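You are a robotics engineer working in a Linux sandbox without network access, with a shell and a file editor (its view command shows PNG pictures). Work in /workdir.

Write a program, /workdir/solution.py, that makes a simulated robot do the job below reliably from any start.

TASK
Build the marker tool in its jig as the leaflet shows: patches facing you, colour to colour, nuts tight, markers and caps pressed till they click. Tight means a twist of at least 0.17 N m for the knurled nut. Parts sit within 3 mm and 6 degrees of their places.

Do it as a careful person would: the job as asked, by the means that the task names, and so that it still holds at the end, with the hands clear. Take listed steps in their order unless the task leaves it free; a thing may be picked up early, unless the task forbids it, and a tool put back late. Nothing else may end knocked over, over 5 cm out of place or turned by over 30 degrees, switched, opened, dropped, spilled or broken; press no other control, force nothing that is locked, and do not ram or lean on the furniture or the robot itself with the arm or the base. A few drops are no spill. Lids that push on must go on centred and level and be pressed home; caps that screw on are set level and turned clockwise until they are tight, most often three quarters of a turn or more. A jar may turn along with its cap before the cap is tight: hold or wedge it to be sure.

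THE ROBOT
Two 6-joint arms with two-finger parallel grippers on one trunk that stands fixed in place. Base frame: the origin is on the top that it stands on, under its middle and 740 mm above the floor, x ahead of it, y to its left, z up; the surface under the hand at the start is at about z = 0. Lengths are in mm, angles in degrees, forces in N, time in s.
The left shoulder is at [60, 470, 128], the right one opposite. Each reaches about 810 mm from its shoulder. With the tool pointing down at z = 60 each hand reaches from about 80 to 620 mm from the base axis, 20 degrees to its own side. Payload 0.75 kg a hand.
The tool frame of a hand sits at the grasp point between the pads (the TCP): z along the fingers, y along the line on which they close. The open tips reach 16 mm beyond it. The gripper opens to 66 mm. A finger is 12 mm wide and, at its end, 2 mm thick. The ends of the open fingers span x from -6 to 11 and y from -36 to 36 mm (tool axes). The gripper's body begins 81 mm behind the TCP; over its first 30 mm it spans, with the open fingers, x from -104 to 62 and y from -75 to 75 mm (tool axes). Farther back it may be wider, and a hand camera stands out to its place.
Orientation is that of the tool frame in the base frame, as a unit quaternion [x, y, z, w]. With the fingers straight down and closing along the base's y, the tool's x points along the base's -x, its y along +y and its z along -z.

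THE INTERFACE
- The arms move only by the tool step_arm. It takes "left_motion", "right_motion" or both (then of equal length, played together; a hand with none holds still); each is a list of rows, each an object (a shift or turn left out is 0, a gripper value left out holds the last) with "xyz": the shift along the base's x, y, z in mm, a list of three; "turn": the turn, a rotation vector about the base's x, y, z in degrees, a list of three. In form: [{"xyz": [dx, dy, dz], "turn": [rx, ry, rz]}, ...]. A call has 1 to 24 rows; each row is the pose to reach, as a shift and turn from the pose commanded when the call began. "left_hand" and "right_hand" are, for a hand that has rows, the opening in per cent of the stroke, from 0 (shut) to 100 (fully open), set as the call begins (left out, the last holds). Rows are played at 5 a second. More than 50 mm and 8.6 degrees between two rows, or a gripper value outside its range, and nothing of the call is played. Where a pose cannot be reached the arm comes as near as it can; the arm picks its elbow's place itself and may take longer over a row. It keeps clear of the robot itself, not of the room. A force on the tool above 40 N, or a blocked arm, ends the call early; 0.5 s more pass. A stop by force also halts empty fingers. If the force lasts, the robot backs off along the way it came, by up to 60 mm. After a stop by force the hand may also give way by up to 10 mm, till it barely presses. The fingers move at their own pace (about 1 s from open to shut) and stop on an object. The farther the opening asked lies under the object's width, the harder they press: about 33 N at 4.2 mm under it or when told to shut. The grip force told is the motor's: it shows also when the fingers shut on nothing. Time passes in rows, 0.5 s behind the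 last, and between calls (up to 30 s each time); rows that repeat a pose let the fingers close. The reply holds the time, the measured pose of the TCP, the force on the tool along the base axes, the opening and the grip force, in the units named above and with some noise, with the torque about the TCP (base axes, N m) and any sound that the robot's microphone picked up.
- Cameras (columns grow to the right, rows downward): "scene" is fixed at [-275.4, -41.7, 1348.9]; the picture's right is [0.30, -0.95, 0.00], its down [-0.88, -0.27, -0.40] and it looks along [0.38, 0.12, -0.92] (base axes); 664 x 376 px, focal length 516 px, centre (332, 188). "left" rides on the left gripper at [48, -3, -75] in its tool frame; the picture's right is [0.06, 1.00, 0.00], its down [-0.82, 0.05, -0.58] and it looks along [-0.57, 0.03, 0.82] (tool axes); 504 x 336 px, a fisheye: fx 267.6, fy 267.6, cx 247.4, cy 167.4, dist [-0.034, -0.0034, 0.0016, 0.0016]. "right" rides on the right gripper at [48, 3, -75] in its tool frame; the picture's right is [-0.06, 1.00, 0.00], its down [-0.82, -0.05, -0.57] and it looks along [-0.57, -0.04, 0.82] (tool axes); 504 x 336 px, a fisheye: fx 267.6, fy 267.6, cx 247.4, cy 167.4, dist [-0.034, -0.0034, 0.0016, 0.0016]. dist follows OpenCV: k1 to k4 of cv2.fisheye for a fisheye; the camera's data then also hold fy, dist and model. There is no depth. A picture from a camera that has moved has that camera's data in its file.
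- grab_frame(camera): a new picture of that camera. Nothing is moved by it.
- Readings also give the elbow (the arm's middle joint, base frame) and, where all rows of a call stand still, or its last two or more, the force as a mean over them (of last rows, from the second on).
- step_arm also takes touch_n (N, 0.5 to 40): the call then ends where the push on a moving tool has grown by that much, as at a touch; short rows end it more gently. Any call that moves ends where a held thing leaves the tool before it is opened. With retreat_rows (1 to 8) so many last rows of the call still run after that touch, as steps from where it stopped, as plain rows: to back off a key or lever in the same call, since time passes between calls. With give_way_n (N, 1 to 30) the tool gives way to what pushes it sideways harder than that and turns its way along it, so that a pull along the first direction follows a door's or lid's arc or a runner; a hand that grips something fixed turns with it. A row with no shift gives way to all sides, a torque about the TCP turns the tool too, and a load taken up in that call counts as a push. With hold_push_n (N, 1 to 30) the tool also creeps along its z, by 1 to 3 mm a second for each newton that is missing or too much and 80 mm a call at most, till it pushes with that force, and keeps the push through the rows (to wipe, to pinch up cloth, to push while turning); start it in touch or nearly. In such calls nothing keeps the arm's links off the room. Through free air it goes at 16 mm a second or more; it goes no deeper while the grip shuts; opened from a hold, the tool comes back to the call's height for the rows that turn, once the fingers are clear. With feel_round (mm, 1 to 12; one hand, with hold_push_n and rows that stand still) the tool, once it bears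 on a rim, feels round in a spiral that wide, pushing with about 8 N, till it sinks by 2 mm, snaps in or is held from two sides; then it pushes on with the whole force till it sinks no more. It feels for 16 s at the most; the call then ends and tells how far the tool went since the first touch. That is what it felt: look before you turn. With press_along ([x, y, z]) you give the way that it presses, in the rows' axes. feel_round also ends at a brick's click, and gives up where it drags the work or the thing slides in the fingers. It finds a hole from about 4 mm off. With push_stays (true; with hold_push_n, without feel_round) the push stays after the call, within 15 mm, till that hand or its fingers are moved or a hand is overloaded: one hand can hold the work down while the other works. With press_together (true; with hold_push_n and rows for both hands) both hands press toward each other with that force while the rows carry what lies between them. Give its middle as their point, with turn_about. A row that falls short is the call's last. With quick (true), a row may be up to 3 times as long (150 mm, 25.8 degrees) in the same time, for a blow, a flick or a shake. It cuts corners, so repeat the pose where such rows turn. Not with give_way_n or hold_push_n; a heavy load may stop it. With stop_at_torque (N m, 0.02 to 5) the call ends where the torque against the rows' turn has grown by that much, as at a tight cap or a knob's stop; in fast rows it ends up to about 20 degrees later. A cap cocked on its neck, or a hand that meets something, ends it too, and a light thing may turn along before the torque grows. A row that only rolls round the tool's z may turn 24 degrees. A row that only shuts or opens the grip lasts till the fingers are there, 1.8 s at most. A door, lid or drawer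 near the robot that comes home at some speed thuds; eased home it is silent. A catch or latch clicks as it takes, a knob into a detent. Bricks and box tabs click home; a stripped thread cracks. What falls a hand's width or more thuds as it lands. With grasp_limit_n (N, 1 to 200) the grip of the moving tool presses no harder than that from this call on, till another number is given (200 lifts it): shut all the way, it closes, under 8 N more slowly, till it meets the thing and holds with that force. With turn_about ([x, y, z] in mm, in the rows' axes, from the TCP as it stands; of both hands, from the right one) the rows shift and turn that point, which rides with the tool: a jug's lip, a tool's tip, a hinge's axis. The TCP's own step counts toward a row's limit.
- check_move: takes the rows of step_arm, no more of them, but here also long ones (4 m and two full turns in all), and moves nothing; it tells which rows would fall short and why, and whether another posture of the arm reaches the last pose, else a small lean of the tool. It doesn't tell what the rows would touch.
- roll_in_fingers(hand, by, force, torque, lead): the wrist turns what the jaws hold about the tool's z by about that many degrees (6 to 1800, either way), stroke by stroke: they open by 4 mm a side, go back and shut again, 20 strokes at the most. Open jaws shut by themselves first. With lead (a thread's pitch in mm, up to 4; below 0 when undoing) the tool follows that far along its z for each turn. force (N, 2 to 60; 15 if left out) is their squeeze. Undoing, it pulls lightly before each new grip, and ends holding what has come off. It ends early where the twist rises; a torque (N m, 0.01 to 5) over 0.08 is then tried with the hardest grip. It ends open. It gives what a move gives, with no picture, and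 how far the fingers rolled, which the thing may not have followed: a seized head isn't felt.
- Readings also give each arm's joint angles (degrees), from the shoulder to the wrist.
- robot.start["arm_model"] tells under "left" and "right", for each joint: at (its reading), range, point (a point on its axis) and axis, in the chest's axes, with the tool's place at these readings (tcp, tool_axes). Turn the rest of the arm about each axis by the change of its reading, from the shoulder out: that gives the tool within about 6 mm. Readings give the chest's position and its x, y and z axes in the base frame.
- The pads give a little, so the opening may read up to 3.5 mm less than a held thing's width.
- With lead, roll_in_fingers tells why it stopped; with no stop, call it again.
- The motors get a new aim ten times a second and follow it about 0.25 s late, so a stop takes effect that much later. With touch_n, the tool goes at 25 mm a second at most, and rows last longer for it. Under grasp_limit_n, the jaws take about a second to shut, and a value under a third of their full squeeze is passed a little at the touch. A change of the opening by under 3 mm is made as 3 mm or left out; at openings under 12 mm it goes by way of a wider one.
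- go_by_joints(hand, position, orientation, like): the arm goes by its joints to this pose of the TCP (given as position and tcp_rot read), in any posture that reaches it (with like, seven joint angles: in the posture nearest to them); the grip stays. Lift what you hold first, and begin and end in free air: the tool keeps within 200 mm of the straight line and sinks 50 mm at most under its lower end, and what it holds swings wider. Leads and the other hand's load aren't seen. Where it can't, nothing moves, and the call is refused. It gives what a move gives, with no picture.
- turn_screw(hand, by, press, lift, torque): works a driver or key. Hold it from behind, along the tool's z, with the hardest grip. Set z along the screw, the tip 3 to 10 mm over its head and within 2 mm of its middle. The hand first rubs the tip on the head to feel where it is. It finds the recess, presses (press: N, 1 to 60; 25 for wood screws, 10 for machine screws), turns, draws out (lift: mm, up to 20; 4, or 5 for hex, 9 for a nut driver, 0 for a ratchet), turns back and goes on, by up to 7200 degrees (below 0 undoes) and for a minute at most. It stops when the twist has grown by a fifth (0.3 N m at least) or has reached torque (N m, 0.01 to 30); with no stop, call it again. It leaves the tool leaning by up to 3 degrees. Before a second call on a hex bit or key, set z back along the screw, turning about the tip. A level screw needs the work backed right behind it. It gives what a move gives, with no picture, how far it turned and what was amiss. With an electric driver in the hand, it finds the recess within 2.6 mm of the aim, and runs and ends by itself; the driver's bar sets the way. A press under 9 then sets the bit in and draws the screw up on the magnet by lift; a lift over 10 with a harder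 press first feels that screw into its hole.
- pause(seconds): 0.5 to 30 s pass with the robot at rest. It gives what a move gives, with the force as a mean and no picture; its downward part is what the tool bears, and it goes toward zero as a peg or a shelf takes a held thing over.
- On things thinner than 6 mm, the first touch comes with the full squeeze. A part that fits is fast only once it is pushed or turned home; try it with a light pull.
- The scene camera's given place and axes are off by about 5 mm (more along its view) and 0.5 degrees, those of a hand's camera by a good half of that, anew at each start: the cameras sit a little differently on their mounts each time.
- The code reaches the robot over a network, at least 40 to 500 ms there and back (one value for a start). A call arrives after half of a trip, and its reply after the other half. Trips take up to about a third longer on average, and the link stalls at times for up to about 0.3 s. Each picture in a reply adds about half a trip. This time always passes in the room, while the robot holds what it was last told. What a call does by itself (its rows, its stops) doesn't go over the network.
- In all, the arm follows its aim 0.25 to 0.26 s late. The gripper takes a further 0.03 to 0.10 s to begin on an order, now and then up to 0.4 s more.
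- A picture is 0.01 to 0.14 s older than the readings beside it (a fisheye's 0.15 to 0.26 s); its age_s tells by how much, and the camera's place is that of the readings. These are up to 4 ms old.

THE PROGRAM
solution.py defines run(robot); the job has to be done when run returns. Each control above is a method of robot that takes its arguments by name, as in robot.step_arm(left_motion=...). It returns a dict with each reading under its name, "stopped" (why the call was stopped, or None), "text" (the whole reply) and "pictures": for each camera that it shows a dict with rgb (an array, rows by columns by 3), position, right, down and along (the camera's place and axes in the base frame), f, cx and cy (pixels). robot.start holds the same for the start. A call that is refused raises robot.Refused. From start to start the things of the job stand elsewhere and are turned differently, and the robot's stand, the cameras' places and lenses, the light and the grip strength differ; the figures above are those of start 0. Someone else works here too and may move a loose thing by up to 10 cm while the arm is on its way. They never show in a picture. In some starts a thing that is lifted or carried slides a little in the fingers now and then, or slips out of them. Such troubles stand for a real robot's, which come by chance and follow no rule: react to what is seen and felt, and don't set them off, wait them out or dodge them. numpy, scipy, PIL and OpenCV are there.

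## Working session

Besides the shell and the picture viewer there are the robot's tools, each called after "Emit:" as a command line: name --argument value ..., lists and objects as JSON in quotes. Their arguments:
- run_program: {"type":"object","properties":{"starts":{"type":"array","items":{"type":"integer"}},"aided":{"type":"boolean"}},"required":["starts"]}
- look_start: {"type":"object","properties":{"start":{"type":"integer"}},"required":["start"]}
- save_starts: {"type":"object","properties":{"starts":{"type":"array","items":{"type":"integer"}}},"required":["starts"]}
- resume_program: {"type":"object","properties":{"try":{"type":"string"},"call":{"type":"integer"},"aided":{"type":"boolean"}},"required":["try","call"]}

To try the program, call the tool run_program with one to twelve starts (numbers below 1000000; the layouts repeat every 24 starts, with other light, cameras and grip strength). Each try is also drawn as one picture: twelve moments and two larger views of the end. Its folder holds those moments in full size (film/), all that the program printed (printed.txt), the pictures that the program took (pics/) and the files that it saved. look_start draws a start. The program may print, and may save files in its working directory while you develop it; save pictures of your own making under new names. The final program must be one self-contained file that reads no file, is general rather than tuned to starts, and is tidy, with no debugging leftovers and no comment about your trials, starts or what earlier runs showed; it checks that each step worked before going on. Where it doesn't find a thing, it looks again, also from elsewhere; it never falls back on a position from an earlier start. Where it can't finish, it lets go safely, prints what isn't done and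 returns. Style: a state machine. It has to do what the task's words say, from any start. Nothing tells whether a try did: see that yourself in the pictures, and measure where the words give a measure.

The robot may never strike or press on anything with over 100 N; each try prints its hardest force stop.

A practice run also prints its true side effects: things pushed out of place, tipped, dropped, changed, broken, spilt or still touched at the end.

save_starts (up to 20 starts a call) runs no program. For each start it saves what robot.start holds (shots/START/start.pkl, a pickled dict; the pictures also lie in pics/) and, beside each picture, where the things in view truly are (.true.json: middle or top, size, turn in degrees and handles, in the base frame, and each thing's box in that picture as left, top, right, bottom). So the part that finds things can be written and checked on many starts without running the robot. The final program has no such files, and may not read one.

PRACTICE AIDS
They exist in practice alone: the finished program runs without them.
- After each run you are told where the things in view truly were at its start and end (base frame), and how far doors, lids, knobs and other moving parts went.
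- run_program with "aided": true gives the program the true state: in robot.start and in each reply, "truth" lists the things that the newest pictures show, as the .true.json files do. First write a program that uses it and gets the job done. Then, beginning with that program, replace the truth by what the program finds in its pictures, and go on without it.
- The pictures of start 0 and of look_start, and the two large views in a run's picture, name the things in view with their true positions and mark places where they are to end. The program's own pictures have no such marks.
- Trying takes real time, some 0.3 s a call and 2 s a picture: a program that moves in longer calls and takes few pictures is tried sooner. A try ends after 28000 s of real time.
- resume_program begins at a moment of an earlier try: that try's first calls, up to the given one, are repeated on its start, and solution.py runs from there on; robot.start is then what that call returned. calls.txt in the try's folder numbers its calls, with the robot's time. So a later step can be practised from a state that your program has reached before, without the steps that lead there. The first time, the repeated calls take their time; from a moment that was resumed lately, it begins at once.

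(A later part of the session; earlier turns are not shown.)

```bash
cd /workdir && ls && wc -l src/*.py && cat dev/brief.sh && cat dev/x9.py
```

```text
dev
pics
runs
shots
solution.py
src
start0
v
   214 src/a_core.py
   201 src/b_arm.py
   189 src/c_view.py
   134 src/d_shapes.py
   107 src/e_fit.py
    47 src/f_parts.py
   146 src/g_room.py
   451 src/h_find.py
   214 src/i_grasp.py
   174 src/k_cell.py
   253 src/l_hands.py
   285 src/m_job.py
  2415 total
#!/bin/bash
grep -vE "^  (hold|anchor|aligned|roll|nut|tighten|pick|sink|press|HEARD snap|grip)" /workdir/runs/$1*/printed.txt | cut -c1-200
_LIMIT=2300
def _STOP(job,where=None): return job.step.troubles>5
def run(robot):
    job=Job(robot); robot.cell=job.cell; job.run()
```

```bash
cd /workdir && cat src/l_hands.py
```

```text
# ------------------------------------------------------------------ handling

STROKE = 160.0
# Twists in N m as they are read; the wrist's own friction takes about 0.06 of them.
SEATED, TIGHT, AMPLE = 0.16, 0.24, 0.28


class Lost(Trouble):
    """A part is not where it was thought to be."""


class Caught(Trouble):
    """A part has met the rim of its place."""


class Hand:
    """One arm taking one part and bringing it somewhere, by a plan."""

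    def __init__(self, cell, part, plan):
        self.cell, self.room, self.part, self.plan, self.arm = cell, cell.room, part, plan, plan.arm
        self.goal, self.taken = plan.target, None
        self.friction = 0.0  # the upward force that is read while the hand sinks freely
        self.least_sure = 0.25

    @property
    def holding(self):
        return self.arm.opening == 0 and -5 < self.arm.width - self.plan.grasp.width < 2.5

    @property
    def part_pose(self):
        return self.arm.T @ self.arm.hold

    @property
    def height(self):
        return self.part_pose[2, 3] - self.goal[2, 3]

    @property
    def tip(self):
        """The point of the part that enters first, in the tool's frame."""
        return place(self.arm.hold, 65 * EZ * (self.part.kind == "housing"))

    def tool_at(self, above):
        """The tool's pose with the part at a height above its goal."""
        return shifted(self.goal, above * EZ) @ inverse(self.arm.hold)

    def pick(self):
        arm, part, plan = self.arm, self.part, self.plan
        spin = inverse(part.T) @ plan.source
        tool = lambda: part.T @ spin @ inverse(plan.grasp.hold)
        self.cell.travel(arm, reachable(arm, backed(tool(), HOVER)), width=plan.opening)
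        views = []
        for distance in (20, 0):
            views.append(self.cell.picture(arm))
            T, sure = refit(part, views, self.room.standing(part))
            print("  pick", part, twist_between(part.T, T), round(sure, 2))  # DEV
            if sure < 0.4:
                raise Lost(f"the {part} is not where it was")
            part.T = T
            if part.kind == "cap" and open_end_lead(part, views, self.room.standing(part)) < -0.1:
                part.T = end_for_end(part)
                raise Trouble(f"the {part} lies the other way round")
            arm.move(backed(tool(), distance), 14, rest=2)
        arm.settle(tool(), side=0.9, height=0.9, tries=4)
        arm.grip(0, 5, grasp_limit_n=200)
        hold = inverse(arm.T) @ part.T @ spin
        print("  grip", arm.width, twist_between(plan.grasp.hold, hold))  # DEV
        if not self.holding:
            raise Lost(f"the {part} is not between the fingers")
        self.taken = shifted(hold, -place(hold, self.plan.grasp.point)[1] * EY)
        arm.load, arm.hold = part, self.taken

    def lift(self):
        self.arm.move(shifted(self.arm.T, GRIPS[self.part.kind][3] * EZ), 12, rest=2)
        self.look()

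    def resume(self):
        """Takes a part that was gripped in its place as fitted, however it is turned about its axis."""
        R = self.part_pose[:3, :3]
        self.goal = pose(self.goal[:3, 3], turn_onto(R[:, 2], self.goal[:3, 2]) @ R)

    def look(self):
        """Takes a picture, and from it how the part sits in the fingers."""
        arm, part = self.arm, self.part
        view = self.cell.picture(arm)
        if not self.holding:
            raise Lost(f"the {part} has left the fingers")
        hold, sure = held_part(view, part, self.taken, self.plan.grasp.point)
        print("  hold", twist_between(self.taken, hold), round(sure, 2), arm.width)  # DEV
        if sure > self.least_sure:
            arm.hold = hold
            if part.kind == "spring":  # it shows far better against some grounds than others
                self.least_sure = max(self.least_sure, 0.8 * sure)
            elif norm(twist_between(self.taken, hold)) > 3.5:
                self.taken = hold
        return view

    def carry(self, rise):
        self.cell.travel(self.arm, reachable(self.arm, self.tool_at(rise)))

    def align(self, entry, anchor, offset):
        """Brings the part near to where it enters, measuring it against the anchor on the way."""
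        arm, planned = self.arm, self.plan.target
        self.friction = 2.0
        for above, side in ((entry + 11, 2.5), (entry + 4, 1.5)):
            arm.move(self.tool_at(above), 14, rest=2)
            self.friction = min(max(self.friction, arm.force[2]), 6.0)
            arm.settle(self.tool_at(above), self.tip, side, 2.0, 3)
            view = self.look()
            expected = self.cell.drift(view) @ anchor.T
            T, share = fit_edges(anchor.shape, expected, [view], (0.7, 0.7, 0.5, 0.1, 0.1, 0.2), self.room.standing(anchor))
            shift = place((T if share > 0.2 else expected) @ inverse(anchor.T), planned[:3, 3]) - planned[:3, 3]
            self.goal = shifted(planned, shift + offset)
            print("  anchor", expected[:3, 3] - anchor.T[:3, 3], shift, round(share, 2), self.friction)  # DEV

    def enter(self, entry, depth):
        """Swings the part through its entry by the shoulder alone, which keeps it best to its line. Returns its height."""
        arm = self.arm
        q = arm.solve(self.tool_at(entry), arm.q)
        if q is None:
            raise Trouble(f"the place of the {self.part} is out of reach")
        poised = arm.tool(q + arm.swing(self.tip, 3))
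        arm.settle(poised, self.tip, 0.45, 1.2, 9, 1.5 if self.part.kind in ROUND else 0.35)
        print("  aligned", -arm.miss(poised, self.tip), twist_between(poised, arm.T)[3:])  # DEV
        arm.follow([arm.q + arm.swing(self.tip, entry - depth - self.height)], 3, free=False)
        print("  enter", entry - depth, twist_between(self.goal, self.part_pose), self.arm.force)  # DEV
        return self.height

    def sink(self, above, speed=4.0):
        """Lowers the part toward a height above its goal. Returns the height that it gets to."""
        self.arm.move(self.tool_at(above), speed, free=False)
        print("  sink", above, twist_between(self.goal, self.part_pose), self.arm.force)  # DEV
        if not self.holding:
            raise Lost(f"the {self.part} has left the fingers")
        return self.height

    def insert(self, entry, end):
        """Takes the part from just above its entry down to a height above its goal, if nothing is in its way."""
        caught = self.enter(entry, 7) > entry - 4 or self.sink(entry - 12, 3) > entry - 9
        if caught or self.arm.force[2] > self.friction + 4.5 or self.sink(end) > end + 4:
            raise Caught(f"the {self.part} does not go in")

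    def start_thread(self, inward):
        """Sets a nut on its stud and gives it a first turn. A nudge or two then tell whether the stud holds it."""
        arm = self.arm
        self.enter(8, 4)
        turns = np.arange(0, min(arm.q[5] + STROKE, 150), 7.0)
        path = [arm.solve(twisted(self.tool_at(4.5), np.r_[0, 0, 0, 0, 0, -a], self.goal[:3, 3]), arm.q) for a in turns]
        arm.follow([q for q in path if q is not None], free=False)
        before = arm.T
        for reach, most in ((4.5, 1.5), (7.5, 3.8)):
            arm.move(shifted(before, reach * inward + 0.5 * EZ), 3, rest=2, free=False)
            print("  nudge", round(-arm.miss(before) @ inward, 2), self.part_pose[:3, 3] - self.goal[:3, 3], arm.force)  # DEV
            if -arm.miss(before) @ inward < most:
                arm.move(before, 3, free=False)
                return
        raise Caught("the nut does not go onto its stud")

    def press(self):
        """Presses the part straight down, harder and harder, till it clicks. Returns whether it did."""
        arm, before = self.arm, self.cell.clicks
        self.sink(-1, 3)
        touch = arm.aim_q
        for force in (10, 16, 22, 27, 32):
            if self.cell.clicks > before or arm.force[2] > 32:
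                break
            aims = arm.subdivide([touch + arm.bend(-force * EZ, self.part_pose[:3, 3])], 3)
            stopped = arm.play(aims + aims[-1:] * 2)["stopped"]
            print("  press", force, twist_between(self.goal, self.part_pose), arm.force, stopped)  # DEV
            if stopped:
                raise Trouble(f"pressing the {self.part} was stopped: {stopped}")
        arm.play(arm.subdivide([touch], 6))
        return self.cell.clicks > before

    def roll(self, q6, step, **options):
        """Turns the last joint alone, by a step a row."""
        first = self.arm.aim_q
        angles = np.linspace(first[5], q6, math.ceil(abs(q6 - first[5]) / step) + 2)[1:]
        reply = self.arm.play([np.r_[first[:5], angle] for angle in (*angles, q6)], **options)
        if options: print("  roll", round(self.arm.q[5]), self.arm.force, self.arm.torque, (reply["stopped"] or "")[:70])  # DEV
        return reply

    def regrip(self, q6, force):
        """Lets go of a nut on its stud, looks where it is and takes it again with the wrist turned back."""
        arm, nut = self.arm, self.part
        arm.grip(34, 3)
        nut.T, share = fit_edges(nut.shape, nut.T, [self.cell.picture(arm)], (0.7, 0.7, 2, 1, 1, 1), reaches=(6, 4, 3, 2, 1.5, 1))
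        print("  nut", twist_between(self.goal, nut.T), round(share, 2), arm.T[:3, 3] - nut.T[:3, 3])  # DEV
        nut.T = shifted(self.goal, np.clip(nut.T[2, 3] - self.goal[2, 3], 0, 6) * EZ)
        self.roll(q6, 22)
        arm.settle(pose(nut.T[:3, 3] + self.plan.grasp.hold[2, 3] * EZ, arm.T[:3, :3]), side=1, height=1.2, tries=3)
        arm.grip(0, 3, grasp_limit_n=force)
        if not self.holding:
            raise Lost("the nut is not on its stud")

    def screw(self):
        """Spins a nut down its stud, stroke by stroke, and tightens it on its seat."""
        self.arm.load, borne = None, 0.0
        for _ in range(14):
            if borne < SEATED:
                self.regrip(STROKE, 15)
            if borne > SEATED or self.roll(-STROKE, 20, stop_at_torque=0.15)["stopped"]:
                borne = self.tighten()
            if borne > TIGHT:
                return
        raise Trouble("the nut does not get tight")

    def tighten(self):
        """Turns the nut slowly with a firm grip, past a rib of its knurl at most. Returns the twist that it bore."""
        arm, twists, borne = self.arm, [0.0, 0.0], 0.0
        self.regrip(60, 200)
        for _ in range(17):
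            self.roll(arm.aim_q[5] - 3, 3)
            twists.append(arm.torque[2])
            borne = max(borne, np.mean(twists[-3:]))
            if borne > AMPLE or borne > TIGHT and twists[-1] < SEATED:
                break
        print("  tighten", np.array(twists[2:]), round(borne, 2))  # DEV
        self.roll(arm.q[5], 3)
        return borne

    def set_down(self):
        self.carry(50)
        self.arm.move(self.tool_at(12), 14, rest=2)
        self.look()
        self.arm.settle(self.tool_at(5), side=2, height=1.5, tries=2)
        self.sink(-0.3, 3)
        self.release()

    def put_back(self):
        self.goal, self.plan.release = self.plan.source, self.plan.opening
        self.set_down()

    def release(self):
        arm = self.arm
        arm.grip(None, 2)
        arm.load = None
        arm.grip(self.plan.release, 4, grasp_limit_n=200)
        arm.move(backed(arm.T, HOVER), 12, rest=2)

    def withdraw(self, rise):
        """Takes the hand out of a tight place, with the part if it still holds it. Returns whether it does."""
        arm = self.arm
        arm.grip(None, 2)
        if not self.holding:
            arm.load = None
        if arm.load is None and arm.opening == 0 and arm.width > 2:
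            arm.grip(arm.width + 10, 4, grasp_limit_n=200)
        T = backed(arm.T, HOVER) if arm.load is None else shifted(arm.T, np.clip(rise - self.height, 0, 70) * EZ)
        if self.room.clearance(arm, arm.q, arm.width) < 15 and arm.line(T) is not None:
            arm.move(T, 10, rest=2)
        return arm.load is not None
```

```bash
cd /workdir && cat src/m_job.py
```

```text
# ------------------------------------------------------------------- the job

# For each kind: its height in the housing when let go, how far above that it enters, and its carrying height.
FITS = {"housing": (0, 10, 90), "spring": (64.5, 15.5, 45), "plunger": (46.5, 33.5, 65), "plate": (80, 18, 50),
        "nut": (90, 8, 40), "marker": (56, 40, 65), "cap": (142, 36, 60)}
CAP_NARROWS = 22.0  # how far above its place a cap meets the marker's shoulder
FASTENED = ("nut", "marker", "cap")
MOST_TROUBLES = 9


class Step:
    """A part, and where along the housing it belongs."""

    def __init__(self, part, x=0.0):
        self.part, self.x = part, x
        self.done = self.let_in = self.lost = False
        self.troubles = self.catches = self.put_off = 0
        self.blanks = []


class Job:
    """The state machine. Each state is a method that returns the next one."""

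    def __init__(self, robot):
        self.cell = cell = Cell(robot)
        self.room = cell.room
        coloured = lambda kind: [Step(cell.add(kind, None, colour), x) for colour, x in zip(COLOURS, BORES)][::-1]
        self.steps = ([Step(cell.add("housing", None))] + [Step(cell.add("spring", None), x) for x in BORES]
                      + coloured("plunger") + [Step(cell.add("plate", None))]
                      + [Step(cell.add("nut", None), x) for x in STUDS] + coloured("marker") + coloured("cap"))
        self.step, self.housing = self.steps[0], self.steps[0].part
        self.hand = self.trouble = None
        self.aside = False

    def run(self, state=None):
        state = state or self.survey
        for _ in range(60 * len(self.steps)):
            try:
                state = state()
            except (Trouble, self.cell.robot.Refused) as trouble:
                print(f"trouble: {trouble}")
                self.trouble, state = trouble, self.recover
            if state is None:
                break
        undone = [str(step.part) for step in self.steps if not step.done]
        print("not done: " + ", ".join(undone) if undone else "the marker tool is built")

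    @property
    def part(self):
        return self.step.part

    @property
    def goal(self):
        frame = self.housing.T if self.steps[0].done else self.cell.jig.T @ pose(SEAT * EZ)
        return frame @ pose((self.step.x, 0, FITS[self.part.kind][0]))

    @property
    def anchor(self):
        """The thing that takes the part."""
        if self.part is self.housing:
            return self.cell.jig
        kind = {"marker": "plunger", "cap": "marker"}.get(self.part.kind, "housing")
        return next(s.part for s in self.steps if s.part.kind == kind and s.part.colour in (None, self.part.colour))

    def survey(self):
        parts = [step.part for step in self.steps]
        self.cell.survey()
        self.cell.detect(parts, self.cell.views)
        print([str(s.part) for s in self.steps if s.part.T is None])  # DEV
        self.cell.fill_rack([part for part in parts if part.kind == "marker"])
        return self.choose

    def choose(self):
        self.hand = None
        _keep(self.cell.robot, self, str(self.step and self.step.part))  # DEV
        pending = [step for step in self.steps if not step.done]
        if not pending:
            return self.finish
        pending.sort(key=lambda step: (list(FITS).index(step.part.kind), step.put_off))
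        unseen = [step for step in pending if step.part.T is None and step.troubles < 2]
        in_the_way = [step for step in pending[1:] if pending[0].part is self.housing and self.on_jig(step.part)]
        self.step = (unseen + in_the_way + pending)[0]
        self.aside = self.step is not pending[0]
        if _STOP(self): return None  # DEV
        return self.search if self.step.lost or self.part.T is None else self.inspect

    def is_at_goal(self, aside, above):
        """Whether the part stands within some way of its place's axis, and no more than some way above it."""
        off = self.part.T[:3, 3] - self.goal[:3, 3]
        return not self.aside and norm(off[:2]) < aside and -10 < off[2] < above and not is_lying(self.part.T)

    def on_jig(self, part):
        return part.T is not None and np.all(np.abs(place(inverse(self.cell.jig.T), part.middle)[:2]) < (105, 50))

    def search(self):
        """Looks for the part round where it was last seen, then all over the bench for all that is missing."""
        cell, part, step = self.cell, self.part, self.step
        if part.T is not None:
            x, y, _ = point = part.middle * (1, 1, 0)
            out = azimuth(point - cell.arm_for(point).shoulder)
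            views = cell.look_at(point, out + np.array([-80, -25, 25, 80]), 230, self.room.things)
            cell.detect([part], views, (x - 140, x + 140, y - 140, y + 140), step.blanks)
        if part.T is None:
            missing = [s.part for s in self.steps if not s.done and s.part.T is None]
            cell.detect(missing, cell.comb(), blanks=step.blanks)
        if part.T is None:
            step.troubles += 1
            raise Trouble(f"the {part} was not found")
        print("  found", part, part.middle)  # DEV
        step.lost = False
        return self.choose

    def inspect(self):
        """Looks closely at a spring, which shows faintly, and at the ends of a part that lies."""
        part = self.part
        if part.kind == "spring":
            point = np.r_[part.middle[:2], support(self.room.standing(), part.middle[:2])]
            out = azimuth(point - self.cell.arm_for(point).shoulder)
            views = self.cell.look_at(part.middle, (out - 50, out + 50), skip=[part], slant=22)
            found, sure = best_reading(views, ("spring",), None, self.room.standing(part), point)
            print("  inspect", part, found.middle, is_lying(found.T), len(views), round(sure, 2))  # DEV
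            if sure < 0.4:
                self.step.blanks.append(part.middle)
                raise Lost("there is no spring where one was thought to be")
            part.T = found.T
        elif is_lying(part.T):
            views = [view for z, look in ((0, 0), (2 * part.shape.middle[2], 180)) for view in
                     self.cell.look_at(place(part.T, z * EZ), [azimuth(part.axis) + look], skip=[part], slant=22)]
            T, sure = refit(part, views, self.room.standing(part))
            if sure < 0.4:
                raise Lost(f"the {part} is not where it was")
            part.T = T
            print("  inspect", part, len(views), round(sure, 2), open_end_lead(part, views, self.room.standing(part)))  # DEV
            if part.kind != "marker" and open_end_lead(part, views, self.room.standing(part)) < 0:
                part.T = end_for_end(part)
        return self.plan

    def plan(self):
        """Plans to bring the part to its place or, failing that, to where the left arm can get at it."""
        cell, part, rise = self.cell, self.part, FITS[self.part.kind][2]
        self.room.cramped = False
        plan = None if self.aside else plan_fit(self.room, cell.left, part, self.goal, rise)
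        peers = [step for step in self.steps if step.part.kind == part.kind and not step.done]
        if plan is None and part.kind == "marker" and not self.aside and self.step.put_off < len(peers) - 1:
            self.step.put_off += 1
            return self.choose
        self.aside = plan is None
        arms = sorted(cell.arms, key=lambda arm: norm(part.middle - arm.shoulder))
        for self.room.cramped, tilt, arm in itertools.product((False, True), resting_tilts(part), arms):
            plan = plan or plan_aside(self.room, arm, cell.left, part, self.goal, rise, tilt)
        if plan is None:
            self.step.put_off += 1
            raise Trouble(f"there is no way to take the {part}")
        print(part, plan.arm.side, "aside" * self.aside, "cost %.1f lean %.0f" % (plan.cost, angle_between(plan.grasp.hold[:3, 2], -EZ)), plan.opening, plan.release)  # DEV
        self.hand = Hand(cell, part, plan)
        return self.pick

    def pick(self):
        self.hand.pick()
        if self.part.kind in FASTENED and self.is_at_goal(3, 7):
            self.hand.resume()
            return self.screw if self.part.kind == "nut" else self.press
        self.hand.lift()
        return self.set_aside if self.aside else self.fit

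    def set_aside(self):
        self.hand.set_down()
        return self.choose

    def put_back(self):
        """A spring turns in the fingers where it catches, so it is taken anew."""
        self.hand.put_back()
        return self.choose

    def fit(self):
        hand, kind = self.hand, self.part.kind
        _, entry, rise = FITS[kind]
        hand.carry(rise)
        hand.align(entry, self.anchor, 0.8 * heading(137 * self.step.catches) * (self.step.catches > 1))
        if _STOP(self, "aligned"): return None  # DEV
        if kind == "housing":
            hand.enter(entry, 7)
            hand.sink(-3)
        elif kind == "nut":
            hand.start_thread(-np.sign(self.step.x) * self.housing.T[:3, 0])
            return self.screw
        elif kind == "cap":
            hand.sink(CAP_NARROWS + 4)
            hand.insert(CAP_NARROWS, 4)
        else:
            hand.insert(entry, 4 * (kind in FASTENED))
        return self.press if kind in FASTENED else self.let_go

    def press(self):
        if not self.hand.press():
            self.hand.release()
            raise Trouble(f"the {self.part} did not click")
        return self.let_go

    def screw(self):
        self.hand.screw()
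        return self.let_go

    def let_go(self):
        self.step.let_in = True
        self.hand.release()
        return self.check

    def check(self):
        """Makes sure by sight that the part is in its place."""
        cell, part, step = self.cell, self.part, self.step
        self.hand = None
        if part.kind == "spring":
            return self.check_spring
        goal, others = self.goal, self.room.standing(part)
        part.T = max(spins_of(part, goal), key=lambda T: np.trace(T[:3, :3].T @ part.T[:3, :3]))
        views = [] if part is self.housing else [cell.picture(cell.left)]
        for looks in ((-50, 50), (-90, 0)) if part is self.housing else ((), (-50, 50)):
            views += cell.look_at(part.middle + 10 * EZ, looks, 170, self.room.things, 22)
            for view in views:
                view.set_pose(inverse(cell.drift(view)) @ view.T)
            T, share = seated_pose(part, views, others)
            print("  check", twist_between(part.T, T), round(share, 2))  # DEV
            off = T[:3, 3] - goal[:3, 3]
            seated = norm(off[:2]) < 2.8 and -5 < off[2] < 2.8 and angle_between(T[:3, 2], goal[:3, 2]) < 4
            if share > 0.3 and seated and (step.let_in or part.kind not in FASTENED):
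                part.T = flat_pose(*T[:2, 3], SEAT, yaw_of(T)) if part is self.housing else part.T
                step.done = True
                return self.choose
        step.let_in = False
        if share > 0.3:
            part.T = T
            raise Trouble(f"the {part} is not seated")
        raise Lost(f"the {part} is not in its place")

    def check_spring(self):
        """Looks for the wire in the bore. In deep shade none shows; then it must have been let go inside."""
        cell, mouth = self.cell, self.housing.T @ pose((self.step.x, 0, HOUSING_TOP))
        seen = glints_in(mouth, cell.picture(cell.left))
        for look in (-60, 10, 80):
            seen = seen or any(glints_in(mouth, view) for view in cell.look_at(mouth[:3, 3], [look], 150, self.room.things, -12))
        print("  glints", seen)  # DEV
        if not seen and not self.step.let_in:
            raise Lost("the spring is not in its bore")
        self.part.T, self.step.done = None, True
        return self.choose

    def recover(self):
        """Gets the hand clear, and goes on from what it holds."""
        step, hand = self.step, self.hand
        step.troubles += 1
        if step.troubles > MOST_TROUBLES:
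            return {1: self.give_up, 2: self.give_up, 3: self.finish}.get(step.troubles - MOST_TROUBLES)
        if self.cell.jig is None:
            return self.survey
        taken = hand is not None and hand.taken is not None
        step.catches += isinstance(self.trouble, Caught)
        if hand is not None and hand.withdraw(FITS[self.part.kind][2]):
            if self.part.kind == "spring" and isinstance(self.trouble, Caught):
                return self.put_back
            return self.set_aside if self.aside else self.fit
        if taken and self.is_at_goal(30, 90):
            return self.check
        step.lost = taken or isinstance(self.trouble, Lost)
        if step.lost and self.part.T is not None:
            self.part.T = shifted(self.part.T, (10 - place(self.part.T, self.part.shape.rims)[:, 2].min()) * EZ)
        return self.choose

    def give_up(self):
        """Puts back a part that is still in the hand."""
        hand = self.hand
        if hand is not None and hand.withdraw(FITS[self.part.kind][2]):
            hand.put_back()
        return self.finish

    def finish(self):
        for arm in self.cell.arms:
            self.cell.park(arm)
        return None


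def run(robot):
    Job(robot).run()
```

```bash
cd /workdir && cat src/a_core.py src/b_arm.py
```

```text
import itertools
import math

import cv2
import numpy as np
from scipy.optimize import minimize
from scipy.spatial.transform import Rotation

cv2.setNumThreads(1)

# ------------------------------------------------------------------ geometry
# Lengths are in mm and angles in degrees; a pose is a 4 x 4 matrix.

EX, EY, EZ = np.eye(3)


class Trouble(Exception):
    """A step did not work out and may be tried again."""


def unit(v):
    v = np.asarray(v, float)
    return v / (np.linalg.norm(v, axis=-1, keepdims=True) + 1e-12)


def norm(v):
    return float(np.linalg.norm(v))


def wrap(angle, period=360.0):
    return (angle + period / 2) % period - period / 2


def heading(angle):
    return np.array([math.cos(math.radians(angle)), math.sin(math.radians(angle)), 0.0])


def azimuth(v):
    return math.degrees(math.atan2(v[1], v[0]))


def angle_between(a, b):
    return math.degrees(math.atan2(norm(np.cross(a, b)), float(np.dot(a, b))))


def turn(vector):
    """Rotation matrix of a rotation vector."""
    return cv2.Rodrigues(np.radians(np.asarray(vector, float)))[0]


def turn_of(R):
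    """Rotation vector of a rotation matrix."""
    return Rotation.from_matrix(R).as_rotvec(degrees=True)


def turn_onto(a, b):
    """The least rotation that takes direction a to direction b."""
    axis = np.cross(a, b)
    if norm(axis) < 1e-9:
        axis = np.cross(a, EX if abs(a[0]) < 0.9 else EY)
    return turn(unit(axis) * angle_between(a, b))


def pose(p=(0, 0, 0), R=None):
    T = np.eye(4)
    T[:3, 3] = p
    if R is not None:
        T[:3, :3] = R
    return T


def flat_pose(x, y, z=0.0, yaw=0.0):
    return pose((x, y, z), turn(EZ * yaw))


def inverse(T):
    return pose(-T[:3, :3].T @ T[:3, 3], T[:3, :3].T)


def place(T, points):
    return np.asarray(points, float) @ T[:3, :3].T + T[:3, 3]


def shifted(T, shift):
    return pose(T[:3, 3] + shift, T[:3, :3])


def twisted(T, twist, about=None):
    """T shifted by twist[:3] and turned by twist[3:] about a point."""
    about = T[:3, 3] if about is None else about
    R = turn(twist[3:])
    return pose(about + R @ (T[:3, 3] - about) + twist[:3], R @ T[:3, :3])


def twist_between(A, B):
    return np.r_[B[:3, 3] - A[:3, 3], turn_of(B[:3, :3] @ A[:3, :3].T)]


def yaw_of(T):
    return azimuth(T[:3, 0])


def tool_turn(look, lean=0.0, toward=None):
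    """Fingers down with the camera looking along a heading, then leant toward a heading."""
    toward = look if toward is None else toward
    down = np.c_[-heading(look), heading(look + 90), -EZ]
    return turn(-lean * heading(toward + 90)) @ down


# ---------------------------------------------------------------- kinematics

UPPER_ARM = np.array([60.0, 0.0, 300.0])
FOREARM, HAND = 300.0, 200.0
TOOL_AXES = np.array([[0, 0, 1.0], [0, 1, 0], [-1, 0, 0]])
JOINT_RANGE = np.array([[-175, 175], [-104, 70], [18, 178], [-175, 175], [-105, 126], [-175, 175.0]])


def about(axis, angle):
    c, s = math.cos(math.radians(angle)), math.sin(math.radians(angle))
    if axis == 0:
        return np.array([[1, 0, 0], [0, c, -s], [0, s, c]])
    if axis == 1:
        return np.array([[c, 0, s], [0, 1, 0], [-s, 0, c]])
    return np.array([[c, -s, 0], [s, c, 0], [0, 0, 1]])


class Linkage:
    """An arm's nominal kinematics, and the corrections that make them true.

    The corrections are six joint offsets, a shift and a turn of the camera on
    its mount (tool axes) and a shift of the arm's base.
    """

    def __init__(self, side):
        self.sign = -1.0 if side == "left" else 1.0
        self.shoulder = np.array([60.0, -470.0 * self.sign, 127.8])
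        along = np.array([0, 0, 1.0]) @ about(1, 35.0)
        self.mount = pose((48.0, 3.0 * self.sign, -75.0),
                          about(2, 3.5 * self.sign) @ np.c_[EY, np.cross(along, EY), along])
        self.fix = np.zeros(15)

    def chain(self, q):
        """The tool's pose, and a point on each joint's axis with its direction."""
        g = self.sign
        R1 = about(2, g * q[0])
        R2 = R1 @ about(1, q[1])
        R3 = R2 @ about(1, q[2] - 90)
        R4 = R3 @ about(0, g * q[3])
        R5 = R4 @ about(1, q[4])
        R6 = R5 @ about(0, g * q[5])
        elbow = self.shoulder + R2 @ UPPER_ARM
        wrist = elbow + R3[:, 0] * FOREARM
        points = np.array([self.shoulder, self.shoulder, elbow, wrist, wrist, wrist])
        axes = np.array([g * EZ, R1[:, 1], R1[:, 1], g * R3[:, 0], R4[:, 1], g * R5[:, 0]])
        return pose(wrist + R6[:, 0] * HAND, R6 @ TOOL_AXES), points, axes

    def nominal(self, q):
        return self.chain(q)[0]

    def jacobian(self, q, point):
        """Shift of a point and turn of the tool for a degree of each joint."""
        _, points, axes = self.chain(q)
        return np.vstack([np.radians(np.cross(axes, point - points)).T, axes.T])

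    def refine(self, q, T):
        """The joint angles next to q that give the nominal pose T."""
        for _ in range(2):
            now = self.nominal(q)
            J = self.jacobian(q, now[:3, 3])
            q = q + np.linalg.solve(J.T @ J + 1e-3 * np.eye(6), J.T @ twist_between(now, T))
        return q

    def tool(self, q):
        return shifted(self.nominal(q + self.fix[:6]), self.fix[12:])

    def true_mount(self):
        return twisted(self.mount, self.fix[6:12])

    def camera(self, q):
        return self.tool(q) @ self.true_mount()

    def camera_jacobian(self, q):
        """Twist of the camera about its own place for each correction."""
        tool = self.tool(q)
        J = np.zeros((6, 15))
        J[:, :6] = self.jacobian(q + self.fix[:6], (tool @ self.true_mount())[:3, 3] - self.fix[12:])
        J[:3, 6:9] = J[3:, 9:12] = tool[:3, :3]
        J[:3, 12:] = np.eye(3)
        return J

    def solutions(self, T, margin=3.0):
        """All joint readings within range at which the tool truly has the pose T."""
        g, upper = self.sign, norm(UPPER_ARM)
        w = T[:3, 3] - self.fix[12:] - T[:3, 2] * HAND - self.shoulder
        d, flat = norm(w), math.hypot(w[0], w[1])
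        if not 40 < d < upper + FOREARM - 0.5:
            return []
        crook = math.degrees(math.atan2(UPPER_ARM[0], UPPER_ARM[2]))
        rise = math.atan2(w[2], flat) + math.acos((upper ** 2 + d * d - FOREARM ** 2) / (2 * upper * d))
        q2 = 90 - math.degrees(rise) - crook
        q3 = 180 + crook - math.degrees(math.acos((upper ** 2 + FOREARM ** 2 - d * d) / (2 * upper * FOREARM)))
        M = (about(2, azimuth(w)) @ about(1, q2 + q3 - 90)).T @ T[:3, :3] @ TOOL_AXES.T
        q5 = math.degrees(math.acos(min(1.0, max(-1.0, M[0, 0]))))
        q4, q6 = azimuth((-M[2, 0], M[1, 0])), azimuth((M[0, 2], M[0, 1]))
        found = []
        for a, b, c in ((q4, q5, q6), (q4 + 180, -q5, q6 + 180)):
            q = np.array([g * azimuth(w), q2, q3, wrap(g * a), b, wrap(g * c)]) - self.fix[:6]
            if np.all(q > JOINT_RANGE[:, 0] + margin) and np.all(q < JOINT_RANGE[:, 1] - margin):
                found.append(q)
        return found

    def solve(self, T, near, margin=1.0):
        found = self.solutions(T, margin)
        return min(found, key=lambda q: norm(q - near)) if found else None


# -------------------------------------------------------------------- motion

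# How far each joint trails its aim: an offset, its sag for 100 mm of its load's lever, its friction, and
# the friction's growth with that lever. The values are refined as the arm moves.
LAG = np.array([[0, 0, 0.17, 0], [0.1, -0.36, 0.22, 0.21], [0.1, -0.18, 0.2, 0.09],
                [0, 0, 0.12, 0], [-0.05, -0.15, 0.22, 0], [0, 0, 0.2, 0]])
LAG_SPREAD = np.array([[0.1, 0, 0.08, 0], [0.15, 0.15, 0.1, 0.08], [0.15, 0.07, 0.1, 0.04],
                       [0.1, 0.2, 0.07, 0], [0.1, 0.2, 0.08, 0.1], [0.1, 0, 0.08, 0]])
GIVE = np.array([0.3, 0.3, 0.13, 0.3, 0.15, 3.5])  # degrees for each N m
BEARING = 13.0  # N upward, more than the joints' friction feigns
SCATTER = 0.08  # degrees by which a joint that is driven is apt to miss


def least_step(J, miss):
    """The joint step that best takes away a miss. It drives few joints, since each that is driven scatters."""
    options = []
    for driven in itertools.product((0, 1), repeat=6):
        A = J * driven
        step = np.linalg.solve(A.T @ A + 1e-4 * np.eye(6), A.T @ miss)
        options.append((norm(miss - A @ step) ** 2 + norm(SCATTER * A) ** 2, step))
    return min(options, key=lambda option: option[0])[1]


class Arm(Linkage):
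    """Moves one arm in true coordinates, making up for its joints' friction."""

    def __init__(self, cell, side):
        super().__init__(side)
        self.cell, self.side = cell, side
        self.lag_model, self.lag_doubt = LAG.copy(), np.array([np.diag(spread ** 2) for spread in LAG_SPREAD])
        self.way = np.zeros(6)
        self.reading_bias, self.cast = [], np.zeros(2, np.float32)
        self.q = self.width = self.force = self.torque = self.read = None
        self.take(cell.robot.start)
        self.aim = self.aim_q = self.astray = None
        self.forget_aim()
        self.opening, self.load, self.hold = 100.0, None, None

    def take(self, reply):
        get = lambda name: reply[f"{self.side}_{name}"]
        self.read = pose(get("position"), Rotation.from_quat(get("tcp_rot")).as_matrix())
        self.q = self.refine(np.delete(np.array(get("joint angles"), float), 2), self.read)
        self.width = get("width")
        self.force = np.array(reply.get(f"{self.side}_mean force", get("force")))
        self.torque = np.array(get("ft_torque"))

    @property
    def T(self):
        return self.tool(self.q)

    def forget_aim(self):
        """After a stop or a push the robot aims somewhere near the pose that it measures."""
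        self.aim, self.aim_q, self.astray = self.read, self.q.copy(), True

    def renew_aim(self):
        """Gives the robot a known aim again, where the arm stands in free air."""
        q = self.q + self.lag(self.q, 0)
        T = self.nominal(q)
        try:
            reply = self.cell.call("go_by_joints", hand=self.side, position=T[:3, 3].tolist(),
                                   orientation=Rotation.from_matrix(T[:3, :3]).as_quat().tolist(),
                                   like=np.insert(q, 2, 0).tolist())
        except self.cell.robot.Refused:
            return
        if reply["stopped"]:
            self.forget_aim()
        else:
            self.aim, self.aim_q, self.astray = T, q, False

    def rows(self, poses):
        twists = [twist_between(self.aim, T) for T in poses]
        return [{"xyz": t[:3].tolist(), "turn": t[3:].tolist()} for t in twists]

    def play(self, aims, width=None, **options):
        """Commands joint aims as they are, row by row. Returns the last reply."""
        if width is not None:
            self.opening = float(np.clip(width / 0.66, 0, 100))
            options[f"{self.side}_hand"] = self.opening
        reply = None
        for first in range(0, len(aims), 24):
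            part = aims[first:first + 24]
            poses = [self.nominal(q) for q in part]
            reply = self.cell.call("step_arm", **{f"{self.side}_motion": self.rows(poses)}, **options)
            if reply["stopped"] or "out of reach" in reply["text"]:
                self.forget_aim()
                reply["stopped"] = reply["stopped"] or "out of reach"
                break
            self.aim, self.aim_q = poses[-1], part[-1]
        if "hold_push_n" in options:
            self.forget_aim()
        return reply

    def subdivide(self, aims, speed):
        """Joint aims with rows put in so that no step is longer than speed allows."""
        out, last = [], self.aim_q
        for q in aims:
            fine = [self.nominal(last + (q - last) * t) for t in np.linspace(0, 1, 5)]
            steps = [twist_between(a, b) for a, b in zip(fine, fine[1:])]
            need = 4 * max(max(norm(s[:3]) / speed, norm(s[3:]) / 7.6) for s in steps)
            count = max(1, math.ceil(max(need, np.abs(q - last).max() / 12)))
            out += [last + (q - last) * (i + 1) / count for i in range(count)]
            last = q
        return out

    def lag_terms(self, q, way):
        T, points, axes = self.chain(q)
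        masses = ((points[2], 0.2 * (np.arange(6) < 2)), (points[3], 0.2), (points[3] + 100 * T[:3, 2], 0.6))
        lever = sum(share * (np.cross(EZ, at - points) * axes).sum(1) for at, share in masses) / 100
        return np.c_[np.ones(6), lever, way * np.ones(6), way * np.abs(lever)]

    def lag(self, q, way):
        """How far the aims lie from joints that turn up (1) or down (-1), or rest free of friction (0)."""
        return (self.lag_terms(q, way) * self.lag_model).sum(1)

    def lead(self, path):
        """The aims that bring the joints along a path in spite of their friction."""
        aims, last = [], self.q
        for q in path:
            moving = np.abs(q - last) > 0.04
            self.way = np.where(moving, np.sign(q - last), self.way)
            last = np.where(moving, q, last)
            aims.append(last + self.lag(q, self.way * moving))
        return aims

    def follow(self, path, speed=42.0, rest=1, free=True, width=None, **options):
        """Goes through joint readings. In free air it learns how far the joints trail."""
        before = self.q if len(path) < 2 else path[-2]
        aims = self.subdivide(self.lead(path), speed)
        reply = self.play(aims + aims[-1:] * rest, width, **options)
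        if reply["stopped"]:
            if free:
                raise Trouble(f"the {self.side} arm was stopped: {reply['stopped']}")
            return reply
        if free and rest and norm(self.miss(self.tool(path[-1]))) > 30:
            self.forget_aim()
            raise Trouble(f"the {self.side} arm did not get where it was sent")
        if free and self.astray:
            self.renew_aim()
        elif free and rest:
            self.learn(np.abs(path[-1] - before) > 0.08)
        return reply

    def learn(self, driven):
        """Takes note of how far the joints that were driven now trail."""
        terms, surprise = self.lag_terms(self.q, self.way), self.aim_q - self.q - self.lag(self.q, self.way)
        for j in np.flatnonzero(driven):
            doubt = self.lag_doubt[j]
            doubt[0, 0] += 0.04 ** 2 + 0.1 * min(max(abs(surprise[j]) - 0.3, 0), 0.5) ** 2
            gain = doubt @ terms[j] / (terms[j] @ doubt @ terms[j] + 0.15 ** 2)
            self.lag_model[j] += gain * np.clip(surprise[j], -0.8, 0.8)
            doubt -= np.outer(gain, terms[j] @ doubt)

    def line(self, T, start=None, step=20.0):
        """Joint readings along the straight line to T, or None where there are none."""
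        q = self.q if start is None else start
        first = self.tool(q)
        twist = twist_between(first, T)
        count = max(1, math.ceil(max(norm(twist[:3]) / step, norm(twist[3:]) / 6)))
        path = []
        for i in range(count):
            new = self.solve(twisted(first, twist * (i + 1) / count), q)
            if new is None or np.abs(new - q).max() > 45:
                return None
            path.append(new)
            q = new
        return path

    def move(self, T, speed=30.0, **options):
        path = self.line(T, step=0.8 * speed)
        if path is None:
            raise Trouble(f"the {self.side} arm has no straight way")
        return self.follow(path, speed + 14, **options)

    def miss(self, T, point=(0, 0, 0)):
        """How far a point of the tool is from where it would be with the tool at T."""
        return place(T, point) - place(self.T, point)

    def settle(self, T, point=(0, 0, 0), side=0.5, height=1.0, tries=6, yaw=1.5):
        """Corrects the pose until the tool's point is within the given bounds, or rises off what it bears on."""
        bounds = np.array([side, side, height, 1.2, 1.2, yaw])
        for _ in range(tries):
            if self.force[2] > BEARING:
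                T = shifted(T, (height + 0.3 - self.miss(T, point)[2]) * EZ)
            miss = np.r_[self.miss(T, point), twist_between(self.T, T)[3:]] / bounds
            if max(norm(miss[:2]), *np.abs(miss[2:])) < 1:
                return
            self.follow([self.q + least_step(self.jacobian(self.q, place(self.read, point)) / bounds[:, None], miss)])

    def swing(self, point, rise):
        """The joint step that raises a point of the tool by the shoulder alone."""
        return rise / self.jacobian(self.q, place(self.read, point))[2, 1] * (np.arange(6) == 1)

    def bend(self, force, point):
        """How far the joints' aims have to lie beyond a touch for the tool to press with a force at a point."""
        return GIVE * (np.degrees(self.jacobian(self.q, point)[:3]).T @ force) / 1000

    def grip(self, width, rows=1, **options):
        """Works the fingers with the joints aimed at the middle of their friction, where they don't creep."""
        return self.play([self.q + self.lag(self.q, 0)] * rows, width, **options)
```

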